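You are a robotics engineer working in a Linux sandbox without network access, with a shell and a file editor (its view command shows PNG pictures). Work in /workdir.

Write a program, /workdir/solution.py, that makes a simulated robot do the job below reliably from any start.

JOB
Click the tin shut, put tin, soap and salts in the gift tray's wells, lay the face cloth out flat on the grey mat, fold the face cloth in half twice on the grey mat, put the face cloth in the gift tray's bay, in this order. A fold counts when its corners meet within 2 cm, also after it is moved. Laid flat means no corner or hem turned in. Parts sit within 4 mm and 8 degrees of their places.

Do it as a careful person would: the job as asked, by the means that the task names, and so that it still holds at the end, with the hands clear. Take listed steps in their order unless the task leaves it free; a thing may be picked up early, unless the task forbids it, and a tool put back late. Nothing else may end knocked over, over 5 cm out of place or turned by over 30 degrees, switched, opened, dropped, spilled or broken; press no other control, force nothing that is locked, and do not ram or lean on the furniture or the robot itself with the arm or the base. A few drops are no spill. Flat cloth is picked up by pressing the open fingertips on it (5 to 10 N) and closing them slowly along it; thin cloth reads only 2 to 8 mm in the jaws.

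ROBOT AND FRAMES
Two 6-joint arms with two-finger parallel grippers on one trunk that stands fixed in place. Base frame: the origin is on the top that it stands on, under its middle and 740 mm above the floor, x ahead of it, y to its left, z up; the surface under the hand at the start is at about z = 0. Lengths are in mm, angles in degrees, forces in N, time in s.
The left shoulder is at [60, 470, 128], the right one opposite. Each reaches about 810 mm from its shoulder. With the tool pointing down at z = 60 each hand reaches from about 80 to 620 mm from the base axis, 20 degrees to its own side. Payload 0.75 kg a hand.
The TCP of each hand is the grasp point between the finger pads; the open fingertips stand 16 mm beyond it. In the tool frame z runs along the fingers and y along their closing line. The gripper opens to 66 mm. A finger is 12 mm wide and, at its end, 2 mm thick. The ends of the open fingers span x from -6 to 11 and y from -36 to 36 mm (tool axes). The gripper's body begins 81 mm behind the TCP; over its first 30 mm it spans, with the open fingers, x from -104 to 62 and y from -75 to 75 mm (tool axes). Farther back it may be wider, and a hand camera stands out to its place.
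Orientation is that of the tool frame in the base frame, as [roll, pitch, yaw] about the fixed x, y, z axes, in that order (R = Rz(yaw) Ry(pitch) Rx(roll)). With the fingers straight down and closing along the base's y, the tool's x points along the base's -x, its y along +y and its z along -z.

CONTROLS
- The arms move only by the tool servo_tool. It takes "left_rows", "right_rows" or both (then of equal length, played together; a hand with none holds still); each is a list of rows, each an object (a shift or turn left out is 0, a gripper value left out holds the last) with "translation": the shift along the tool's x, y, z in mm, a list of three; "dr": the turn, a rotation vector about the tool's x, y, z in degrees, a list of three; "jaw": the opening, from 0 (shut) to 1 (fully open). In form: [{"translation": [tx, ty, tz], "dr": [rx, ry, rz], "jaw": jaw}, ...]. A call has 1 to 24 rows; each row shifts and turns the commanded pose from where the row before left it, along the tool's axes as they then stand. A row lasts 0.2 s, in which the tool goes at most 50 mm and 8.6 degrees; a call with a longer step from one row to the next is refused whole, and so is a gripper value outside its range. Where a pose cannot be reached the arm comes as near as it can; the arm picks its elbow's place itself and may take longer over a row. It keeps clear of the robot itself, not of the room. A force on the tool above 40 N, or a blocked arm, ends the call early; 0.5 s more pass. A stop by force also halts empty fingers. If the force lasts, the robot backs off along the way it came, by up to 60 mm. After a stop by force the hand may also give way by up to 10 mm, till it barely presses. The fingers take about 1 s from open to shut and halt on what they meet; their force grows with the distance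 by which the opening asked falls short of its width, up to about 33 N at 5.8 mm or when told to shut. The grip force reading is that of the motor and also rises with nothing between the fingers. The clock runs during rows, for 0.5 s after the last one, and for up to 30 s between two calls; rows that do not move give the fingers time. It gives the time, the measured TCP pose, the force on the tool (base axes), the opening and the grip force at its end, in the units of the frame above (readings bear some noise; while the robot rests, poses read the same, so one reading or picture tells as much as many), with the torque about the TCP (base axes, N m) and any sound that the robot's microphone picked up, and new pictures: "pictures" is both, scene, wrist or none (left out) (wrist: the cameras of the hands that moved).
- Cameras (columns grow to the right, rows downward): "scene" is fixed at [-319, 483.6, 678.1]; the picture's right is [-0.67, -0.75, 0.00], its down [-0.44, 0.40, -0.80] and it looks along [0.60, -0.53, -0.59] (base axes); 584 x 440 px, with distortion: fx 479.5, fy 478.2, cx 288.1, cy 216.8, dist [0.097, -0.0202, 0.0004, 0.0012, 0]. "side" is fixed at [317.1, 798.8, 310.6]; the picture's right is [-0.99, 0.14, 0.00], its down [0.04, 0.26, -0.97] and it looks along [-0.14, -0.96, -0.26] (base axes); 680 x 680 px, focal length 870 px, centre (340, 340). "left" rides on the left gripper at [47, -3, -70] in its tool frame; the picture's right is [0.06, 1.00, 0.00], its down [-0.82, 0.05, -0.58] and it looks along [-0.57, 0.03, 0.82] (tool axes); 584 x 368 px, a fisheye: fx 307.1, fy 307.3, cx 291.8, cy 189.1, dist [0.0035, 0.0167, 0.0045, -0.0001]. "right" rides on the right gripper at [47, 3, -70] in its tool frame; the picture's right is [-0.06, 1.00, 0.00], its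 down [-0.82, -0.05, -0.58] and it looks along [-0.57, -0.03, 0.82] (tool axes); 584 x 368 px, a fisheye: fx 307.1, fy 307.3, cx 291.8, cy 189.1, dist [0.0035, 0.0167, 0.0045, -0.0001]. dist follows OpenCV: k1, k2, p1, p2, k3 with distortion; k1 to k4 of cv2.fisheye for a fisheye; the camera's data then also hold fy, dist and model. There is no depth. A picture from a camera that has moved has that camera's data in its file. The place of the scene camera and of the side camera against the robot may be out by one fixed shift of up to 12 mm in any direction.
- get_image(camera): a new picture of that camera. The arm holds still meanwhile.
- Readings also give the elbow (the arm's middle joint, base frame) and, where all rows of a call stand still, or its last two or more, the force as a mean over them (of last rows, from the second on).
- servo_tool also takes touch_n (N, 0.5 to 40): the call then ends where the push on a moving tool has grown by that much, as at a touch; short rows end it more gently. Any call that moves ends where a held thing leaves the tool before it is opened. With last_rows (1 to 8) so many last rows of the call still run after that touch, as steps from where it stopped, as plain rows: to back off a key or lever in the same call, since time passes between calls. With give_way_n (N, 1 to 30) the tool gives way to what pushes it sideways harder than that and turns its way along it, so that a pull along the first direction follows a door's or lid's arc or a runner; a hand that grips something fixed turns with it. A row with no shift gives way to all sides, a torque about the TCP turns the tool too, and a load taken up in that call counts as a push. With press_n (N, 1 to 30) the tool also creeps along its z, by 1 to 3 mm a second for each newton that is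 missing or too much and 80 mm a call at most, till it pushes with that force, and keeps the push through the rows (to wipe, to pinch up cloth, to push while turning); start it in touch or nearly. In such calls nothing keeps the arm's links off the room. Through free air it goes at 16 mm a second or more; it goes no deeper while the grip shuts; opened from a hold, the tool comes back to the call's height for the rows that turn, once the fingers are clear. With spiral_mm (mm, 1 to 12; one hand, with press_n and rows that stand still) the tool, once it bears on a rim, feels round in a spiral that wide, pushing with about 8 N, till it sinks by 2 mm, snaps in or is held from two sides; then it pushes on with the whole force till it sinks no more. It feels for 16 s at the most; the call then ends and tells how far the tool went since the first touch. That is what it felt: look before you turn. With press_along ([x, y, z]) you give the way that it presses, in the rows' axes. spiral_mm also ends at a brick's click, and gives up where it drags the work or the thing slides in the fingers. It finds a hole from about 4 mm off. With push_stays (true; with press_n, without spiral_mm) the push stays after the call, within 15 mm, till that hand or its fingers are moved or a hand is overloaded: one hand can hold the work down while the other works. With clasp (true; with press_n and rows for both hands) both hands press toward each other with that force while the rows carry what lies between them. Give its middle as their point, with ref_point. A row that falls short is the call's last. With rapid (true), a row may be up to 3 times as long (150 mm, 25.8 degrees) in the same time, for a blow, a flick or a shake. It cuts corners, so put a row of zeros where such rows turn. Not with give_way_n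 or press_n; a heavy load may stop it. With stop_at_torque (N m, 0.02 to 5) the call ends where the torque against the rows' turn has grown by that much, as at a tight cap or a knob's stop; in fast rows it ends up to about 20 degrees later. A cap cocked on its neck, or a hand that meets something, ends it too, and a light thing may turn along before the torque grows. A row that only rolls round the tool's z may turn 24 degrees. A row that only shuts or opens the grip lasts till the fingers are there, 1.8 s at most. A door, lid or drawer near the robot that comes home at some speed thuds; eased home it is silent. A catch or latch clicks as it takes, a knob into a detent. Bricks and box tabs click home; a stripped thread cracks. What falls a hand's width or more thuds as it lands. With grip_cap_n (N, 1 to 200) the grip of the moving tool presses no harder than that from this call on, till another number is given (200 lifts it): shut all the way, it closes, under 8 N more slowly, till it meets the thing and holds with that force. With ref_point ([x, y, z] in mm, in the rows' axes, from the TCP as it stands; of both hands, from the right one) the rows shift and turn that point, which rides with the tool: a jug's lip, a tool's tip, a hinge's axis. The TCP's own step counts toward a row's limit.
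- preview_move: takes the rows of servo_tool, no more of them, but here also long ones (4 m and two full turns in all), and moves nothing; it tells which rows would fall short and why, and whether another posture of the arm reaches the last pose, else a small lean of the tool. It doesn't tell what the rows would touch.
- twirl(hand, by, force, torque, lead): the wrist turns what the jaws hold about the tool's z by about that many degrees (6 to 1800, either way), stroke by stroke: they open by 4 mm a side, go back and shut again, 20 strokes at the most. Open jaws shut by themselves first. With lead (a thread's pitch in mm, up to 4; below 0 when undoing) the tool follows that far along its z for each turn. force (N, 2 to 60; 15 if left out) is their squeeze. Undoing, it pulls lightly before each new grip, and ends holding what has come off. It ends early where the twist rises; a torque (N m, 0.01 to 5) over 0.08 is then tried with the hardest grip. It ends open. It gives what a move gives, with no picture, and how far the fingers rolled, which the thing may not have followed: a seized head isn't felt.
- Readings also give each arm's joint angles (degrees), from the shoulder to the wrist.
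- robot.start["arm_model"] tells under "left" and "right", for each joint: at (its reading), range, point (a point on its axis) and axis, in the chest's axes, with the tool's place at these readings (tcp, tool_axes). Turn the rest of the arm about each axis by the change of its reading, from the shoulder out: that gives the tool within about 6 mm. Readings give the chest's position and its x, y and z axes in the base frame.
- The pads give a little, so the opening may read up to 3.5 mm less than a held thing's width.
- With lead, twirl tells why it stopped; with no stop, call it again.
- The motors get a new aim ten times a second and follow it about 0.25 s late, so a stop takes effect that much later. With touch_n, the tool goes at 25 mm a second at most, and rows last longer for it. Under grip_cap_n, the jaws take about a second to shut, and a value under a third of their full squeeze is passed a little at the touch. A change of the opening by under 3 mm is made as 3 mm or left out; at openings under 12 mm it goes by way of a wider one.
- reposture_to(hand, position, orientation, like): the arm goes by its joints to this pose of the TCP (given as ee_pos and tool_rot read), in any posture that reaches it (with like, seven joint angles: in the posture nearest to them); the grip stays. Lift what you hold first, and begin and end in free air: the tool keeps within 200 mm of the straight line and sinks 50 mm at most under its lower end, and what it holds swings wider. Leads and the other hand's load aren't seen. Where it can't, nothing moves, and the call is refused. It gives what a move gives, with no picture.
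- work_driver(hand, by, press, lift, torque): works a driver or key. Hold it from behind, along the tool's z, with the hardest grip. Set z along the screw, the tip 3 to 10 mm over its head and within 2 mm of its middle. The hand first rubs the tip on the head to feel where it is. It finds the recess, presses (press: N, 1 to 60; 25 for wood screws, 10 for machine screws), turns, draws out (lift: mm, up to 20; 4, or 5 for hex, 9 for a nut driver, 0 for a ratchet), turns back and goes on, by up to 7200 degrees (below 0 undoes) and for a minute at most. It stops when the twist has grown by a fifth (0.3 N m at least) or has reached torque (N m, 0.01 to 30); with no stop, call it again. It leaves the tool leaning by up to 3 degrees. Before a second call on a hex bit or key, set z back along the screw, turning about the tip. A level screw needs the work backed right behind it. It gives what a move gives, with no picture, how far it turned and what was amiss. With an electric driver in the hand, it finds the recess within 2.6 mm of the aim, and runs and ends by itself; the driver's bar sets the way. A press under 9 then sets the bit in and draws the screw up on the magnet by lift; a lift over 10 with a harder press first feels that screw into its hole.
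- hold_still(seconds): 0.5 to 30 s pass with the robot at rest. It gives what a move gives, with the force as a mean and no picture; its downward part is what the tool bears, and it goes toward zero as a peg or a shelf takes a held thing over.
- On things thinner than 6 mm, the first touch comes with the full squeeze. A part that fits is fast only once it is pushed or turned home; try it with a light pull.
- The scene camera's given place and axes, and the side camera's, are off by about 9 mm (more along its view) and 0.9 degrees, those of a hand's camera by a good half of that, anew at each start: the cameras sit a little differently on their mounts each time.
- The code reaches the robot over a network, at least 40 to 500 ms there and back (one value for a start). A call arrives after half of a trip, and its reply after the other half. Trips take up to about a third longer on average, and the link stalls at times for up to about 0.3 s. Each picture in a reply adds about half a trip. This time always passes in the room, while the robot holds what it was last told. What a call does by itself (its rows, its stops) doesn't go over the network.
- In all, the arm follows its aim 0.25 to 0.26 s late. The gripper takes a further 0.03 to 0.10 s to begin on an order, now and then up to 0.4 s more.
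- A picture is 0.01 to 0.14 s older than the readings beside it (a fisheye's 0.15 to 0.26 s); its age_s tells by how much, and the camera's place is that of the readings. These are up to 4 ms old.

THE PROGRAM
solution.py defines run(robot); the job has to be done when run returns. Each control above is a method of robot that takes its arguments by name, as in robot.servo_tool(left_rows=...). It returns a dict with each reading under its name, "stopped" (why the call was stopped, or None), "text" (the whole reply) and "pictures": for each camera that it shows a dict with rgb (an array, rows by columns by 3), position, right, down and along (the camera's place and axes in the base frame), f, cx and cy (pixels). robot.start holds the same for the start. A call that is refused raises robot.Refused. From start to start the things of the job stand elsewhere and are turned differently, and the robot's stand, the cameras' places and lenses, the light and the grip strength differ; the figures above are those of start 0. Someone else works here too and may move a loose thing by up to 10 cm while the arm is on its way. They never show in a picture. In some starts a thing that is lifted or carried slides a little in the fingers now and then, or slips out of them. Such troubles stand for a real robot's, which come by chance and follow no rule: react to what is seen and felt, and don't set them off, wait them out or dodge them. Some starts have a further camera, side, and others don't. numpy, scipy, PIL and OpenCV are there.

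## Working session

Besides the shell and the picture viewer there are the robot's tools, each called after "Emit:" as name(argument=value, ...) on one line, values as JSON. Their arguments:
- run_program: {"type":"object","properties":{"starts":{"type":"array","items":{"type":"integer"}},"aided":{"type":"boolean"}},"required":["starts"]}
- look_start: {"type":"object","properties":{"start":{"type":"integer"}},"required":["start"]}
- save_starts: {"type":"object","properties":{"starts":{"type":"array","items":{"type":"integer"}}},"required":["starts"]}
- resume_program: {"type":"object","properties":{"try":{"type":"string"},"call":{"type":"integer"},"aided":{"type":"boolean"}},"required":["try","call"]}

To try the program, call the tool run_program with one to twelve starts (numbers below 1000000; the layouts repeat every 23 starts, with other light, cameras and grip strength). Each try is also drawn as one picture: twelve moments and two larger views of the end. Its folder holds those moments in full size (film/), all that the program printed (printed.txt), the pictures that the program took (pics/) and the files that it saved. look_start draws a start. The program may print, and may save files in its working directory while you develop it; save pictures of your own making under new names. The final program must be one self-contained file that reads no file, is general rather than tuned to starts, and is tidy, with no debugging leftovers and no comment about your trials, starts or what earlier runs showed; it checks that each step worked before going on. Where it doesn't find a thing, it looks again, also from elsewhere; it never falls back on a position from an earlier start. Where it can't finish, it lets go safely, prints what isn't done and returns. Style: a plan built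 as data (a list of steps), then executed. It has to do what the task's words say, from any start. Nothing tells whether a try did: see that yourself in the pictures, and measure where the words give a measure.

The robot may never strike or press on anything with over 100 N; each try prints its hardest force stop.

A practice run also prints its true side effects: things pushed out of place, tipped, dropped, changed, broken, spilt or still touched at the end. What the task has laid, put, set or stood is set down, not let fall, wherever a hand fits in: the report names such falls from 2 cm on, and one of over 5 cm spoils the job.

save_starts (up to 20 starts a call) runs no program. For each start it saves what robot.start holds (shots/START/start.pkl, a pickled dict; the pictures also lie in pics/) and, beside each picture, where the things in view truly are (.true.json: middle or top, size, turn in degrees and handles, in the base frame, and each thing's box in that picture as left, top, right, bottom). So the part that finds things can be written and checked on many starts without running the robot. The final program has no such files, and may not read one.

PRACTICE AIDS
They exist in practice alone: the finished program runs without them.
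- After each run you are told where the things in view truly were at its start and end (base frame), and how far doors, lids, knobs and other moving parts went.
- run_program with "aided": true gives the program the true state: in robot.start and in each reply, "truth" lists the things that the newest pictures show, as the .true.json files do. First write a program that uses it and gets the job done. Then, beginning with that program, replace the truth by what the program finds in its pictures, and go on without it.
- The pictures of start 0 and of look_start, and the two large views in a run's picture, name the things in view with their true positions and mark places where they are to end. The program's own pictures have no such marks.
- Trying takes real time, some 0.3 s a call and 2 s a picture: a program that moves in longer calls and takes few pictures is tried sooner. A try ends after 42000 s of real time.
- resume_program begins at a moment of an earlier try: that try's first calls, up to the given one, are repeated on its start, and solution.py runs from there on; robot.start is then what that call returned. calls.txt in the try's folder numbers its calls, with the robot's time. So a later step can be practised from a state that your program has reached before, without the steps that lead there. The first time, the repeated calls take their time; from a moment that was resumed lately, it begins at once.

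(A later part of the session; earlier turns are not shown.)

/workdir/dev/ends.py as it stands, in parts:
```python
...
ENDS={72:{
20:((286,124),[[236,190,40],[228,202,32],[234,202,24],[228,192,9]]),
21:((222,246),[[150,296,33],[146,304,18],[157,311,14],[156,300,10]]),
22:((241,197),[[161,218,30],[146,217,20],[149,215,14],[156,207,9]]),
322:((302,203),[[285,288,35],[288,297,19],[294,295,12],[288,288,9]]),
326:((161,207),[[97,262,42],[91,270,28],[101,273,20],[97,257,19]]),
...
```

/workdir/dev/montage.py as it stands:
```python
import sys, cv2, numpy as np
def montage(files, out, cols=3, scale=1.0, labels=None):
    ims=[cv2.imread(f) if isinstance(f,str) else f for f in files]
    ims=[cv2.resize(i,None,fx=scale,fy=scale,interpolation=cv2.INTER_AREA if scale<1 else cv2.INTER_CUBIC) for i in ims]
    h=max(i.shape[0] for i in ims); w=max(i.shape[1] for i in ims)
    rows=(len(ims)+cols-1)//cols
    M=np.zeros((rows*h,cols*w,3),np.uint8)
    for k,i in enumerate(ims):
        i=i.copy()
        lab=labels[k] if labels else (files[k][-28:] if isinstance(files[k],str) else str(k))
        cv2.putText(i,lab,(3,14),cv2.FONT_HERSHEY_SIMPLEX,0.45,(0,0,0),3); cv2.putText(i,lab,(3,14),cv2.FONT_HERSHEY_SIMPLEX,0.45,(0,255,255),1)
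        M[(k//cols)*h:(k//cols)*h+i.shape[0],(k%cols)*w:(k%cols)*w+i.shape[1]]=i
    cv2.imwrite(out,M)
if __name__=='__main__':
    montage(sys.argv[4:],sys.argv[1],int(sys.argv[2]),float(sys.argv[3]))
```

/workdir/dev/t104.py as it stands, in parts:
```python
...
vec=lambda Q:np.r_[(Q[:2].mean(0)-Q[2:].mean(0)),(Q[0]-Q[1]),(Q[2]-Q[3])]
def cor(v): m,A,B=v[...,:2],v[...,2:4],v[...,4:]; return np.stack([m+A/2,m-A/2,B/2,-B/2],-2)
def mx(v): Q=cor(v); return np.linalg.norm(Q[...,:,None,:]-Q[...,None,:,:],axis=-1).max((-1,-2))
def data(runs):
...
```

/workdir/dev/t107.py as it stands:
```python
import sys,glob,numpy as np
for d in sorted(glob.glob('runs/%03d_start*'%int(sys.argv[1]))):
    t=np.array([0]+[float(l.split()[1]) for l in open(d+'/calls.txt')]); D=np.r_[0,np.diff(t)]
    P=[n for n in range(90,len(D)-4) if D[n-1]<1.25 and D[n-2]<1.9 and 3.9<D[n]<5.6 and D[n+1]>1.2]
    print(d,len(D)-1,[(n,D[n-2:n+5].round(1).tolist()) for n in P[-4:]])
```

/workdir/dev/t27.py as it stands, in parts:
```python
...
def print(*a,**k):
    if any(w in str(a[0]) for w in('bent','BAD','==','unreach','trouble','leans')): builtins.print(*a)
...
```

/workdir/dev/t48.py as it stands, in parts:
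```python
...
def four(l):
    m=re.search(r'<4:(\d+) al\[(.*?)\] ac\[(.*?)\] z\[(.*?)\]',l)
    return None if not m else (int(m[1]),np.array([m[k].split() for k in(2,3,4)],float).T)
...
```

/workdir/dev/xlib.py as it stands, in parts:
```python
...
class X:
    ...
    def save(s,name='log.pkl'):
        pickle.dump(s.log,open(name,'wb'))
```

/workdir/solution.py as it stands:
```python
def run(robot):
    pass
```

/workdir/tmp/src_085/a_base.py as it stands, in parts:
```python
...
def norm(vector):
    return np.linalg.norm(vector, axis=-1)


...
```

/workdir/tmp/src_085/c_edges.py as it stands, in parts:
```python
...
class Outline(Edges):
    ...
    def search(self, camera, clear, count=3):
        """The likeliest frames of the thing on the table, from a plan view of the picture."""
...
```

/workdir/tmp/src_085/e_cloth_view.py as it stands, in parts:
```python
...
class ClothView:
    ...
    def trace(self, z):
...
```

Emit:
resume_program(try="085_start705", call=169)

```text
start 705: the program ran to its end; ended at 448 s after 0 calls; force stops 0; side effects: none; picture: runs/088_start705/film.png
truly, at the start (base frame, mm): scrub tin middle [225.0, 52.0, 23.0], turned 45.0 degrees; soap bar middle [361.0, 55.0, 20.0], turned 37.0 degrees; bath salt tube middle [295.0, 124.0, 37.0], turned 45.0 degrees; tin lid middle [295.0, -15.0, 12.0], turned 45.0 degrees; face cloth middle [323.0, -411.0, 21.0], its own corners [[309.0, -487.0, 7.0], [379.0, -418.0, 3.0], [335.0, -269.0, 3.0], [246.0, -479.0, 4.0]], 34% lying open; grey mat top [185.0, -110.0, 0.0], turned 90.0 degrees; gift tray's bay top [298.0, 50.0, 6.0], turned 45.0 degrees; gift tray middle [269.0, 79.0, 12.0], turned 45.0 degrees
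truly, at the end (base frame, mm): scrub tin middle [145.0, 260.0, 29.0], turned 42.0 degrees; soap bar middle [198.0, 311.0, 28.0], turned 45.0 degrees; bath salt tube middle [247.0, 361.0, 37.0], turned 43.0 degrees; tin lid middle [145.0, 260.0, 44.0], turned 44.0 degrees; face cloth middle [211.0, -150.0, 12.0], its own corners [[150.0, -90.0, 23.0], [141.0, -85.0, 15.0], [156.0, -76.0, 12.0], [143.0, -85.0, 8.0]], 27% lying open; grey mat top [185.0, -110.0, 0.0], turned 90.0 degrees; gift tray's bay top [297.0, 204.0, 6.0], turned 45.0 degrees; gift tray middle [268.0, 233.0, 12.0], turned 45.0 degrees
```

Emit:
resume_program(try="085_start706", call=149)

```text
start 706: the program ran to its end; ended at 370 s after 0 calls; force stops 0; side effects: none; picture: runs/089_start706/film.png
truly, at the start (base frame, mm): scrub tin middle [281.0, 268.0, 23.0], turned -102.0 degrees; soap bar middle [169.0, 190.0, 20.0], turned -110.0 degrees; bath salt tube middle [263.0, 169.0, 37.0], turned -102.0 degrees; tin lid middle [185.0, 285.0, 12.0], turned -102.0 degrees; face cloth middle [328.0, -442.0, 23.0], its own corners [[316.0, -513.0, 3.0], [379.0, -440.0, 3.0], [316.0, -302.0, 3.0], [243.0, -512.0, 4.0]], 32% lying open; grey mat top [185.0, -110.0, 0.0], turned 90.0 degrees; gift tray's bay top [219.0, 229.0, 6.0], turned -102.0 degrees; gift tray middle [259.0, 221.0, 12.0], turned -102.0 degrees; cotton bud pot middle [675.0, -380.0, 48.0], turned -75.0 degrees
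truly, at the end (base frame, mm): scrub tin middle [377.0, 265.0, 29.0], turned -102.0 degrees; soap bar middle [361.0, 192.0, 28.0], turned -102.0 degrees; bath salt tube middle [347.0, 125.0, 37.0], turned -98.0 degrees; tin lid middle [377.0, 265.0, 44.0], turned -101.0 degrees; face cloth middle [209.0, -159.0, 12.0], its own corners [[147.0, -105.0, 21.0], [149.0, -84.0, 18.0], [149.0, -86.0, 9.0], [146.0, -89.0, 4.0]], 27% lying open; grey mat top [185.0, -110.0, 0.0], turned 90.0 degrees; gift tray's bay top [219.0, 229.0, 6.0], turned -102.0 degrees; gift tray middle [259.0, 221.0, 12.0], turned -102.0 degrees
```

Emit:
resume_program(try="085_start707", call=160)

```text
start 707: the program ran to its end; ended at 463 s after 0 calls; force stops 0; side effects: none; picture: runs/090_start707/film.png
truly, at the start (base frame, mm): scrub tin middle [308.0, 34.0, 23.0], turned 135.0 degrees; soap bar middle [306.0, 170.0, 20.0], turned 127.0 degrees; bath salt tube middle [236.0, 104.0, 37.0], turned 135.0 degrees; tin lid middle [375.0, 104.0, 12.0], turned 135.0 degrees; face cloth middle [287.0, -554.0, 23.0], its own corners [[284.0, -629.0, 5.0], [332.0, -543.0, 3.0], [251.0, -418.0, 3.0], [218.0, -635.0, 4.0]], 31% lying open; grey mat top [185.0, -210.0, 0.0], turned 90.0 degrees; gift tray's bay top [310.0, 107.0, 6.0], turned 135.0 degrees; gift tray middle [281.0, 78.0, 12.0], turned 135.0 degrees; cotton bud pot middle [675.0, -480.0, 48.0], turned -75.0 degrees; jar candle middle [665.0, -600.0, 45.0], turned -100.0 degrees
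truly, at the end (base frame, mm): scrub tin middle [257.0, 65.0, 29.0], turned 135.0 degrees; soap bar middle [203.0, 116.0, 28.0], turned 136.0 degrees; bath salt tube middle [153.0, 164.0, 37.0], turned 136.0 degrees; tin lid middle [257.0, 65.0, 44.0], turned 137.0 degrees; face cloth middle [205.0, -157.0, 12.0], its own corners [[152.0, -100.0, 28.0], [142.0, -84.0, 15.0], [145.0, -86.0, 9.0], [134.0, -93.0, 5.0]], 27% lying open; grey mat top [185.0, -210.0, 0.0], turned 90.0 degrees; gift tray's bay top [310.0, 217.0, 6.0], turned 136.0 degrees; gift tray middle [282.0, 187.0, 12.0], turned 136.0 degrees
```

```bash
cd /workdir && cp tmp/final_085.py solution.py && wc -l solution.py; ls runs/085_start706/pics | grep -E '^(17[69]|18[0-6]|19[89]).*png'; ls dev | wc -l; df -h /workdir | tail -1
```

```text
2238 solution.py
176_right.png
179_right.png
180_right.png
182_right.png
183_left.png
186_left.png
198_left.png
199_left.png
171
/dev/vda        252G   15G   67G  18% /
```

```bash
cd /workdir && python3 - <<'E'
from PIL import Image
W=Image.new('RGB',(1168,736))
for i,f in enumerate(['085_start706/pics/179_right','085_start706/pics/186_left','085_start703/pics/175_left','085_start703/pics/185_left']):
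    W.paste(Image.open(f'runs/{f}.png'),((i%2)*584,(i//2)*368))
W.save('tmp/v20.png')
E
```

```text
(no output)
```

View /workdir/tmp/v20.png

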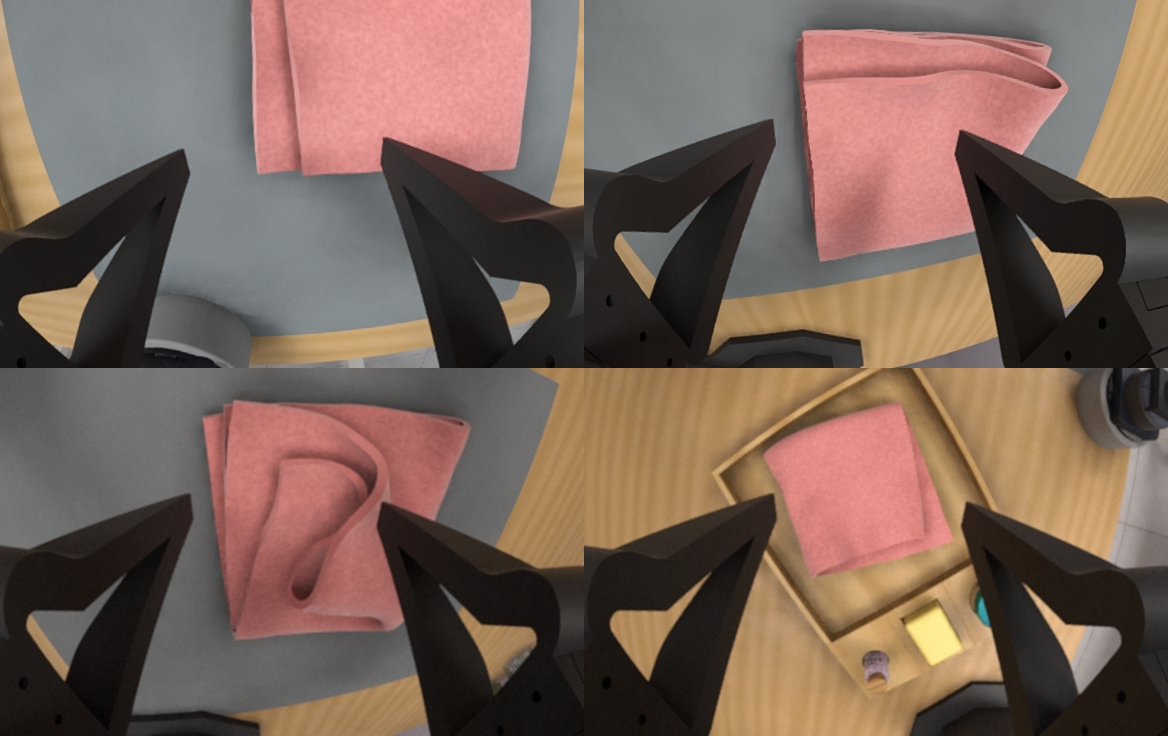

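```bash
cd /workdir && cat > dev/t108.py <<'E'
exec(open('/workdir/dev/t104.py').read().split('if __name__')[0])
def rows(r):
    if r in ENDS:
        return [(r,s,None,v) for s,v in zip(ENDS[r],data([r])[1])]
    out=[]
    for d in sorted(glob.glob('/workdir/runs/%03d_*'%r)):
        T=[l[1:].strip() for l in open(d+'/trace.txt') if l.startswith('!')]
        g=lambda tag:[vec(four(l)[1][:,:2]) for l in T if l.startswith(tag) and four(l)]
        if g('wiped') and g('bay'): out.append((r,int(d.split('start')[1]),g('wiped')[-1],g('bay')[-1]))
    return out
def show(v):
    Q=cor(v); Q=Q-Q.mean(0); D=np.linalg.norm(Q[:,None]-Q[None],axis=-1); i,j=np.unravel_index(D.argmax(),D.shape)
    return '%4.1f c%d-c%d al[%s] ac[%s]'%(D.max(),i,j,f(Q[:,0]),f(Q[:,1]))
ALL=sum((rows(r) for r in (70,71,72,73,74,75,76,80,83,84,85)),[])
if __name__=='__main__':
    print(len(ALL),'bay fails',sum(mx(b)>20 for *_,b in ALL),'mat n',sum(m is not None for _,_,m,_ in ALL),'fails',sum(m is not None and mx(m)>20 for _,_,m,_ in ALL))
    for r,s,m,b in ALL:
        if mx(b)>20 or m is not None and mx(m)>20: print(r,s,'| mat',show(m) if m is not None else ' '*52,'| bay',show(b))
    B=np.array([b for *_,b in ALL]); Q=cor(B); Q-=Q.mean(1,keepdims=True); print('bay mean',Q.mean(0).T,'sd',Q.std(0).T)
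    M=np.array([m for _,_,m,_ in ALL if m is not None]); Q=cor(M); Q-=Q.mean(1,keepdims=True); print('mat mean',Q.mean(0).T,'sd',Q.std(0).T)
E
python3 dev/t108.py; grep -n "def tell" -A22 dev/*.py | head -40
```

```text
127 bay fails 22 mat n 68 fails 12
70 266 | mat 19.4 c0-c1 al[-12   7   5  -1] ac[  5   1   1  -6] | bay 21.1 c1-c3 al[ -7  10   5  -8] ac[ -3  -3  -2   8]
70 267 | mat 24.2 c0-c3 al[-11   5   7  -1] ac[ 13  -3  -1  -9] | bay 17.0 c0-c1 al[ -7   5   2   0] ac[  5  -7  -3   4]
70 270 | mat 15.8 c2-c3 al[ -5   4   5  -4] ac[  3  -2   6  -7] | bay 22.6 c2-c3 al[ -2   6   6 -10] ac[ -2  -3  10  -6]
70 280 | mat 14.0 c0-c1 al[ -8   6   3  -2] ac[  2   3   4  -8] | bay 21.0 c1-c3 al[ -3   9   5 -10] ac[  0   2   5  -7]
70 281 | mat 29.2 c0-c3 al[-15   8   7   0] ac[ 13   0  -1 -12] | bay 21.9 c0-c2 al[ -9   6   7  -4] ac[ 12   0  -3  -9]
72 317 | mat                                                      | bay 21.2 c2-c3 al[ -2   3   8  -8] ac[  7  -5   6  -8]
73 359 | mat                                                      | bay 23.2 c1-c2 al[ -3  -6  10  -1] ac[ -1 -11   6   5]
74 368 | mat 24.8 c0-c3 al[-15   7   7   2] ac[  8   1   2 -10] | bay 22.5 c1-c3 al[ -5  10   6 -11] ac[  5   1   1  -7]
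74 380 | mat 24.2 c0-c1 al[ -7  -4  10   2] ac[ 10 -14   1   3] | bay 28.4 c0-c1 al[ -5   0   8  -3] ac[ 12 -16   4   1]
74 382 | mat 21.2 c0-c3 al[-13   5   6   2] ac[  6   3   1  -9] | bay 18.4 c1-c3 al[ -6   6   7  -8] ac[  7   4  -3  -8]
74 386 | mat 20.0 c0-c1 al[-13   7   6   1] ac[  1   0   4  -6] | bay 16.3 c2-c3 al[ -7   7   6  -5] ac[ -1  -1   7  -5]
75 391 | mat                                                      | bay 20.6 c1-c3 al[ -2  -3   7  -2] ac[  5 -14   3   6]
75 393 | mat                                                      | bay 25.1 c1-c3 al[  2  13  -4 -12] ac[  2   2  -3  -1]
75 397 | mat                                                      | bay 21.5 c1-c3 al[ -3   6   2  -5] ac[ -4  -7  -2  12]
76 407 | mat 21.6 c0-c1 al[-13   8   3   1] ac[  4  -1   0  -3] | bay 17.0 c0-c1 al[ -9   8   1   0] ac[ -4  -4  -0   9]
76 413 | mat 20.2 c0-c1 al[-12   7   6  -1] ac[  8   1  -1  -8] | bay 15.7 c0-c1 al[ -7   7   6  -5] ac[  7   0  -1  -6]
80 439 | mat                                                      | bay 20.0 c1-c3 al[ -6  11   1  -6] ac[  7   3  -3  -8]
80 441 | mat                                                      | bay 24.3 c1-c3 al[ -1  12   2 -13] ac[  5   0  -4  -2]
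80 448 | mat                                                      | bay 28.3 c0-c3 al[ -7   7   7  -7] ac[ 15   0  -1 -13]
80 449 | mat                                                      | bay 23.3 c1-c3 al[  2  12  -2 -12] ac[  7  -1  -4  -1]
83 480 | mat 21.0 c1-c3 al[  2  13  -6  -8] ac[  0  -1   0   0] | bay 28.6 c1-c3 al[  3  11  -8  -6] ac[ -6  -8  -2  15]
83 502 | mat 30.5 c0-c2 al[-13   8   7  -2] ac[ 17   0  -6 -11] | bay 22.8 c1-c3 al[ -7  10   9 -12] ac[ 12  -1  -4  -7]
84 527 | mat 23.0 c0-c3 al[-13   6   6   0] ac[ 11  -1  -1  -8] | bay 20.6 c0-c1 al[ -8   8   6  -6] ac[  6  -7  -6   6]
84 548 | mat 14.3 c0-c1 al[ -8   5   5  -1] ac[  3  -3   4  -5] | bay 23.3 c1-c3 al[ -0   7   4 -10] ac[ -5  -6   1  10]
84 550 | mat 22.1 c0-c3 al[ -3   3   5  -5] ac[ 14  -7   2  -8] | bay 21.8 c0-c1 al[ -3   3   6  -6] ac[  9 -12  -1   4]
84 571 | mat 16.3 c0-c2 al[ -9   2   7   0] ac[  3  -5   6  -4] | bay 22.4 c0-c3 al[ -6   1   7  -2] ac[-10  -7   5  12]
85 703 | mat                                                      | bay 31.1 c0-c1 al[ -5   7   2  -4] ac[ 20  -9  -8  -3]
bay mean [[-3.6  5.3  4.5 -6.1]
 [ 2.2 -4.4  1.4  0.8]] sd [[2.4 3.4 2.8 3.3]
 [4.6 3.5 3.7 5. ]]
mat mean [[-7.9  4.7  4.9 -1.7]
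 [ 4.7 -1.4  2.6 -5.9]] sd [[3.  2.7 2.2 2.1]
 [3.3 2.8 2.5 2.6]]
dev/tell.py:7:def tell(F,way=None):
dev/tell.py-8-    t=corners_now(F.world.rig)
dev/tell.py-9-    if t is None: return 'unseen'
dev/tell.py-10-    C=np.array(t['own_corners']); print('   cloth',C.astype(int).tolist(),t['lies_open'],t['top_z'])
dev/tell.py-11-    D=norm(C[:,None,:2]-C[None,:,:2]); o=t['lies_open']
dev/tell.py-12-    if D.max()<120:
dev/tell.py-13-        a=np.array([0,1.]) if way is None else way; Q=(C[:,:2]-C[:,:2].mean(0))@np.array([a,-across(a)]).T
dev/tell.py-14-        return '<4:%.0f al%s ac%s z%s top%.0f>'%(D.max(),Q[:,0].round().astype(int),Q[:,1].round().astype(int),C[:,2].astype(int),t['top_z'])
dev/tell.py-15-    if max(D[1,2],D[0,3])<60: return '<2: %s %s>'%((C[2]-C[1]).astype(int),(C[3]-C[0]).astype(int))
dev/tell.py-16-    return '<%.2f %s>'%(o,norm(C-np.roll(C,-1,0)).round().astype(int))
```

```bash
cd /workdir && cat > dev/t109.py <<'E'
import sys,glob,os,re
from PIL import Image,ImageDraw
def pics(d):
    P={}
    for f in glob.glob(d+'/pics/*.png'):
        n,c=os.path.basename(f)[:-4].split('_'); P.setdefault(int(n),set()).add(c[0])
    last=max(n for n in P if P[n]=={'l','r'})
    L=[n for n in sorted(P) if n>last and P[n]=={'l'}]
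    R=[n for n in sorted(P) if last<n<L[0] and P[n]=={'r'}]
    gaps=[b-a for a,b in zip(L,L[1:])]; k=next(i for i,g in enumerate(gaps) if g>=8)
    return d+'/pics/%03d_left.png'%L[k], d+'/pics/%03d_right.png'%R[-2]
if __name__=='__main__':
    names=sys.argv[1:]; W=Image.new('RGB',(4*380,((len(names)+3)//4)*300))
    for i,n in enumerate(names):
        im=Image.open(pics('runs/'+n.replace('_','_start'))[0]).crop((150,0,530,300)); ImageDraw.Draw(im).text((4,4),n,fill='yellow'); W.paste(im,((i%4)*380,(i//4)*300))
    W.save('tmp/v21.png')
E
python3 dev/t109.py 083_502 084_527 084_550 074_368 070_281 070_267 074_380 076_407 085_707 084_548 083_484 083_491; for n in 083_start502 084_start527 084_start550 074_start368 070_start281 070_start267 074_start380 076_start407 084_start548 083_start484 083_start491; do echo $n $(grep '^!  done <\|^!  done.*<4\|^!  wiped\|^!  took.*<4' runs/$n/trace.txt | sed 's/.*<4/<4/' | tr -s ' '); done
```

```text
083_start502 <4:30 al[-13 8 7 -2] ac[ 17 0 -6 -11] z[27 20 10 8] top48> <4:30 al[-13 8 7 -2] ac[ 17 0 -6 -11] z[28 20 10 8] top48> <4:21 al[-9 7 7 -4] ac[ 8 2 -6 -6] z[23 36 33 20] top49>
084_start527 <4:22 al[-11 6 6 -1] ac[11 -2 -2 -8] z[27 18 11 7] top55> <4:23 al[-13 6 6 0] ac[11 -1 -1 -8] z[28 18 11 7] top55> <4:17 al[-7 5 6 -5] ac[ 7 1 -4 -3] z[35 42 36 20] top51>
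084_start550 <4:22 al[-4 3 6 -5] ac[14 -7 2 -8] z[28 15 10 6] top57> <4:22 al[-3 3 5 -5] ac[14 -7 2 -8] z[27 15 10 6] top57> <4:20 al[-2 2 6 -6] ac[12 -6 -6 -1] z[36 28 23 13] top58>
074_start368 <4:22 al[-12 6 6 1] ac[ 7 1 2 -10] z[29 18 10 6] top45> <4:25 al[-15 7 7 2] ac[ 8 1 2 -10] z[31 18 10 6] top45> <4:15 al[-6 7 3 -4] ac[ 8 0 -4 -4] z[35 34 24 18] top44>
070_start281 <4:28 al[-14 7 7 0] ac[ 13 0 -1 -12] z[29 20 10 7] top53> <4:29 al[-15 8 7 0] ac[ 13 0 -1 -12] z[31 20 10 7] top53> <4:21 al[-8 6 6 -4] ac[ 8 0 -8 0] z[32 41 34 16] top46>
070_start267 <4:24 al[-10 5 7 -2] ac[13 -3 -1 -9] z[29 16 10 4] top49> <4:25 al[-11 5 7 -1] ac[13 -3 -1 -9] z[30 16 10 4] top49> <4:14 al[-4 2 5 -4] ac[ 8 -4 0 -4] z[33 31 16 10] top43>
074_start380 <4:25 al[-7 -5 10 2] ac[ 11 -14 0 3] z[27 12 10 4] top43> <4:23 al[-7 -4 10 2] ac[ 10 -14 1 3] z[25 12 10 4] top43> <4:18 al[-4 -4 8 0] ac[10 -4 -3 -4] z[24 28 22 16] top42>
076_start407 <4:21 al[-13 8 3 1] ac[ 4 -1 0 -3] z[22 18 9 4] top45> <4:21 al[-13 8 3 1] ac[ 4 -1 0 -3] z[22 17 9 4] top45> <4:18 al[-8 7 1 -1] ac[ 4 -6 2 2] z[47 20 14 4] top48>
084_start548 <4:14 al[-8 5 5 -1] ac[ 3 -3 4 -5] z[22 15 10 4] top40> <4:14 al[-8 5 5 -1] ac[ 3 -3 4 -5] z[22 15 10 4] top40> <4:17 al[-4 5 3 -3] ac[ 9 -5 -6 2] z[47 27 18 12] top47>
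083_start484 <4:13 al[-3 2 4 -3] ac[ 6 0 1 -7] z[25 16 10 6] top41> <4:13 al[-3 2 4 -3] ac[ 6 0 1 -7] z[25 16 10 6] top41> <4:12 al[-1 2 5 -5] ac[ 6 -4 -4 0] z[40 42 17 3] top47>
083_start491 <4:16 al[-9 6 4 -1] ac[ 3 -1 2 -4] z[24 18 10 5] top41> <4:16 al[-9 6 4 -1] ac[ 3 -1 2 -4] z[24 18 10 5] top41> <4:16 al[-6 8 2 -4] ac[ 5 -1 -5 2] z[48 44 21 16] top48>Traceback (most recent call last):
  File "/workdir/dev/t109.py", line 15, in <module>
    im=Image.open(pics('runs/'+n.replace('_','_start'))[0]).crop((150,0,530,300)); ImageDraw.Draw(im).text((4,4),n,fill='yellow'); W.paste(im,((i%4)*380,(i//4)*300))
                  ~~~~^^^^^^^^^^^^^^^^^^^^^^^^^^^^^^^^^
  File "/workdir/dev/t109.py", line 7, in pics
    last=max(n for n in P if P[n]=={'l','r'})
ValueError: max() iterable argument is empty
```

View /workdir/tmp/v21.png

```text
The path /workdir/tmp/v21.png does not exist. Please provide a valid path.
```

```bash
cd /workdir && for n in 083_start502 084_start527 074_start368 070_start281 070_start267 074_start380 076_start407; do echo $n $(ls runs/$n/pics | grep png | tail -22 | sed 's/.png//;s/_right/r/;s/_left/l/' | tr '\n' ' '); done; sed -n 1,40p dev/lib.py | cut -c1-220
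```

```text
083_start502 341r 342r 347l 347r 352l 352r 356l 356r 358r 359r 368r 369r 371r 376r 380r 383r 385r 386r 387l 390l 400l 402l
084_start527 160r 161r 164r 165r 168l 168r 174l 174r 178l 178r 181r 182r 184r 190r 194r 197r 199r 200r 201l 204l 216l 217l
074_start368 199r 200_side 204_side 206_side 207r 208_side 209_side 212r 213_side 214_side 215r 216r 220l 221l 222_side 226_side 228_side 232_side 235_side 237l 238l 239_side
070_start281
070_start267
074_start380 175r 176_side 179_side 181_side 182r 183_side 184_side 188r 189_side 190_side 191r 192r 193l 197l 198_side 202_side 204_side 208_side 211_side 213l 214l 215_side
076_start407 139r 140r 145l 145r 150l 150r 155l 155r 157r 159r 168r 169r 171r 176r 181r 184r 185r 187r 188l 191l 203l 204l
import os
if os.path.exists('/workdir/tmp/m1.png'): os.remove('/workdir/tmp/m1.png')
import sys,glob,pickle,json; sys.path.insert(0,'/workdir/dev')
for _f in sorted(glob.glob('/workdir/src/[a-y]_*.py')): exec(compile(open(_f).read(),_f,'exec'))
from montage import montage
np.set_printoptions(suppress=True,linewidth=200,precision=2)
def rundir(n): return glob.glob('/workdir/runs/%03d_*'%n)[0] if isinstance(n,int) else n
def load(n):
    L=[]
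    with open(rundir(n)+'/log.pkl','rb') as f:
        while True:
            try: L.append(pickle.load(f))
            except EOFError: break
    return L[0] if isinstance(L[0],list) else L
def truth(reply,name): return next((t for t in reply.get('truth',[]) if t['name']==name),None)
def bgr(a): return np.ascontiguousarray(a[...,::-1])
class FakeRobot:
    def __init__(s,start): s.start=start
def read_cal(path):
    return eval([l for l in open(path+'/trace.txt') if l.startswith('CAL')][-1][4:])
def cam_of(L,k,side,cal):
    arm=Arm(side,L[0]['out']); o,m=cal[side[0].upper()]; arm.offsets=np.array(o); arm.mount=np.array(m); arm.update(L[k]['out'])
    c=Camera(L[k]['out']['pictures'][side]); c.place=arm.true_tool()@arm.mount; return c
def draw_view(v,im=None):
    c=v.camera; im=bgr(c.rgb).copy() if im is None else im
    for p,o in zip(c.pixels(raised(v.outline,3)),v.open): 
        x,y=np.round(p).astype(int)
        if 0<=y<im.shape[0] and 0<=x<im.shape[1]: im[y,x]=(0,255,0) if o else (0,0,255)
    for k in v.corners():
        a,b=np.round(c.pixels(raised([k.point,k.inside(30)],3))).astype(int); cv2.line(im,tuple(a),tuple(b),(255,0,0),1); cv2.putText(im,'%.1f'%k.flaw,tuple(a),0,.45,(255,255,255),1)
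    return imls: cannot access 'runs/070_start281/pics': No such file or directory
ls: cannot access 'runs/070_start267/pics': No such file or directory
```

```bash
cd /workdir && python3 - <<'E'
from PIL import Image,ImageDraw
import sys; sys.path.insert(0,'dev'); from t109 import pics
items=[('502 30','083_start502/pics/390_left'),('527 23','084_start527/pics/204_left'),('550 22',pics('runs/084_start550')[0][5:-4]),('368 25','074_start368/pics/221_left'),('380 23','074_start380/pics/197_left'),('407 21','076_start407/pics/191_left'),('413 20',pics('runs/076_start413')[0][5:-4]),('707 19',pics('runs/085_start707')[0][5:-4]),
('548 14',pics('runs/084_start548')[0][5:-4]),('484 13',pics('runs/083_start484')[0][5:-4]),('491 16',pics('runs/083_start491')[0][5:-4]),('617 14',pics('runs/084_start617')[0][5:-4])]
W=Image.new('RGB',(4*360,3*300))
for i,(n,f) in enumerate(items):
    im=Image.open('runs/'+f+'.png').crop((170,0,530,300)); ImageDraw.Draw(im).text((4,4),n,fill='yellow'); W.paste(im,((i%4)*360,(i//4)*300))
W.save('tmp/v21.png')
E
```

```text
(no output)
```

View /workdir/tmp/v21.png

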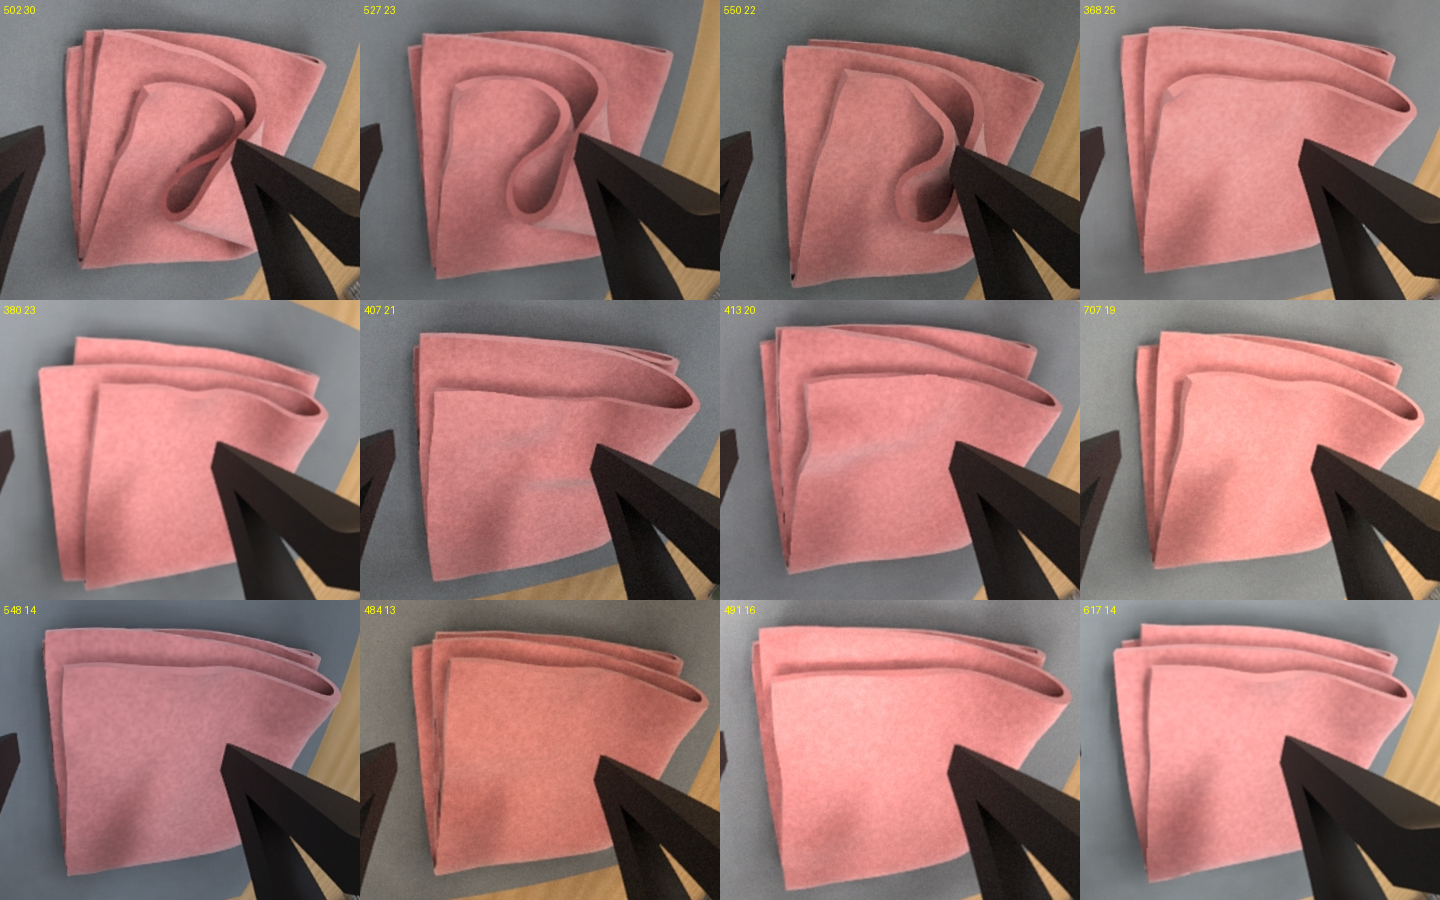

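```bash
cd /workdir && cat > dev/t110.py <<'E'
exec(open('/workdir/dev/t104.py').read().split('if __name__')[0])
out=[]
for r in map(int,sys.argv[1:]):
    for d in sorted(glob.glob('/workdir/runs/%03d_*'%r)):
        T=[l[1:].strip() for l in open(d+'/trace.txt') if l.startswith('!')]
        g=lambda tag:[l for l in T if l.startswith(tag) and four(l)]
        if not(g('wiped') and g('bay')): continue
        w,b=g('wiped')[-1],g('bay')[-1]; top=lambda l:int(re.search(r'top(\d+)',l)[1])
        plan=[l for l in T if l.startswith('plan')][-1].split(']')[0]; took=[l for l in T if l.startswith('took [')][-1].split(']')[0]
        out.append((top(w),'%d_%s L%d'%(r,d.split('start')[1],int(d.split('start')[1])%23),four(w)[0],int(four(w)[1][0,2]),top(b),four(b)[0],plan,took,[l for l in T if l.startswith('apex')][-1][:14],[l for l in T if l.startswith('done')][0].split('<')[1][5:]))
for o in sorted(out,reverse=True)[:26]: print(*o)
print([o[0] for o in sorted(out)])
E
python3 dev/t110.py 70 71 74 76 83 84; python3 - <<'E'
from PIL import Image,ImageDraw
import sys,glob; sys.path.insert(0,'/workdir/dev'); from t109 import pics
import os; os.chdir('/workdir')
D=[d for r in ('072','073','075','080','085') for d in sorted(glob.glob('runs/%s_start*'%r)) if os.path.isdir(d+'/pics')]
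print(len(D)); W=Image.new('RGB',(10*150,6*125)); i=0
for d in D:
    try: f=pics(d)[0]
    except Exception as e: print(d,e); continue
    im=Image.open(f).crop((170,0,530,300)).resize((150,125),Image.LANCZOS); ImageDraw.Draw(im).text((2,2),d.split('start')[1],fill='yellow'); W.paste(im,((i%10)*150,(i//10)*125)); i+=1
W.save('tmp/v22.png')
E
```

```text
57 84_550 L21 22 27 43 21 plan 10 [(0, 45, 8) took [7.6 apex ['40.7']  [ 25 272  15 277]>
55 84_527 L21 23 28 46 20 plan 10 [(0, 45, 8) took [6.7 apex ['39.2']  [ 21 274  12 278]>
53 70_281 L5 29 31 47 22 plan 50 [(0, 35, 16) took [10.2 apex ['42.2']  [ 16 274  16 276]>
49 70_267 L14 25 30 43 17 plan 45 [(0, 40, 8) took [9.1 apex ['46.4']  [ 16 275  15 278]>
48 83_502 L19 30 28 43 22 plan 10 [(0, 45, 4) took [9.2 apex ['41.2']  [ 22 273  13 277]>
45 76_407 L16 21 22 48 17 plan 10 [(0, 45, 4) took [7.5 apex ['49.1']  [ 12 276  11 277]>
45 74_368 L0 25 31 43 22 plan 15 [(0, 45, 4) took [10.9 apex ['45.1']  [ 14 273  16 278]>
44 70_282 L6 17 23 42 17 plan 50 [(0, 45, 16) took [8.0 apex ['46.0']  [ 21 273  18 279]>
44 70_268 L15 17 26 40 21 plan 42 [(0, 40, 4) took [7.2 apex ['43.5']  [ 19 276  18 278]>
43 84_594 L19 15 26 41 17 plan 10 [(0, 45, 4) took [7.7 apex ['45.7']  [ 20 273  16 279]>
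43 83_445 L8 14 23 46 19 plan 10 [(0, 45, 8) took [7.8 apex ['49.0']  [ 17 274  18 278]>
43 76_414 L0 14 24 43 17 plan 14 [(0, 45, 4) took [8.2 apex ['50.5']  [ 19 272  15 277]>
43 74_380 L12 23 25 46 28 plan 10 [(0, 45, 8) took [7.8 apex ['40.2']  [ 27 274  13 278]>
43 71_295 L19 17 25 44 15 plan 10 [(0, 45, 8) took [8.2 apex ['48.5']  [ 18 274  14 277]>
43 71_287 L11 17 22 42 12 plan 18 [(0, 45, 4) took [10.4 apex ['48.9']  [ 20 271  19 278]>
43 71_278 L2 16 23 43 17 plan 10 [(0, 45, 8) took [8.7 apex ['50.7']  [ 12 274  11 276]>
43 70_266 L13 19 22 46 21 plan 28 [(0, 45, 4) took [6.9 apex ['37.4']  [ 17 273  14 278]>
42 83_503 L20 15 26 43 18 plan 10 [(0, 45, 12) took [8.3 apex ['47.6']  [ 16 275  14 278]>
42 83_483 L0 15 23 44 15 plan 14 [(0, 45, 4) took [8.4 apex ['50.9']  [ 15 274  14 277]>
42 74_386 L18 20 22 43 16 plan 10 [(0, 45, 4) took [10.8 apex ['46.7']  [ 16 272  13 277]>
42 74_375 L7 14 23 38 19 plan 10 [(0, 45, 4) took [7.4 apex ['50.9']  [ 14 274  16 277]>
42 71_279 L3 13 21 41 16 plan 10 [(0, 45, 8) took [9.6 apex ['47.5']  [ 16 274  13 278]>
42 70_280 L4 14 23 43 21 plan 10 [(0, 45, 12) took [10.1 apex ['48.0']  [ 15 275  17 278]>
42 70_261 L8 15 23 42 16 plan 43 [(0, 45, 12) took [8.3 apex ['50.3']  [ 16 274  13 278]>
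41 84_573 L21 17 22 46 16 plan 10 [(0, 45, 8) took [6.2 apex ['38.7']  [ 22 273  15 277]>
41 84_525 L19 15 26 41 18 plan 10 [(0, 45, 8) took [7.4 apex ['46.5']  [ 20 273  14 279]>
[37, 37, 38, 38, 39, 39, 39, 40, 40, 40, 40, 40, 40, 40, 40, 40, 40, 40, 40, 40, 40, 40, 40, 41, 41, 41, 41, 41, 41, 41, 41, 41, 41, 41, 41, 41, 41, 41, 41, 41, 41, 41, 41, 41, 42, 42, 42, 42, 42, 42, 42, 43, 43, 43, 43, 43, 43, 43, 43, 44, 44, 45, 45, 48, 49, 53, 55, 57]
48
runs/080_start429 max() iterable argument is empty
```

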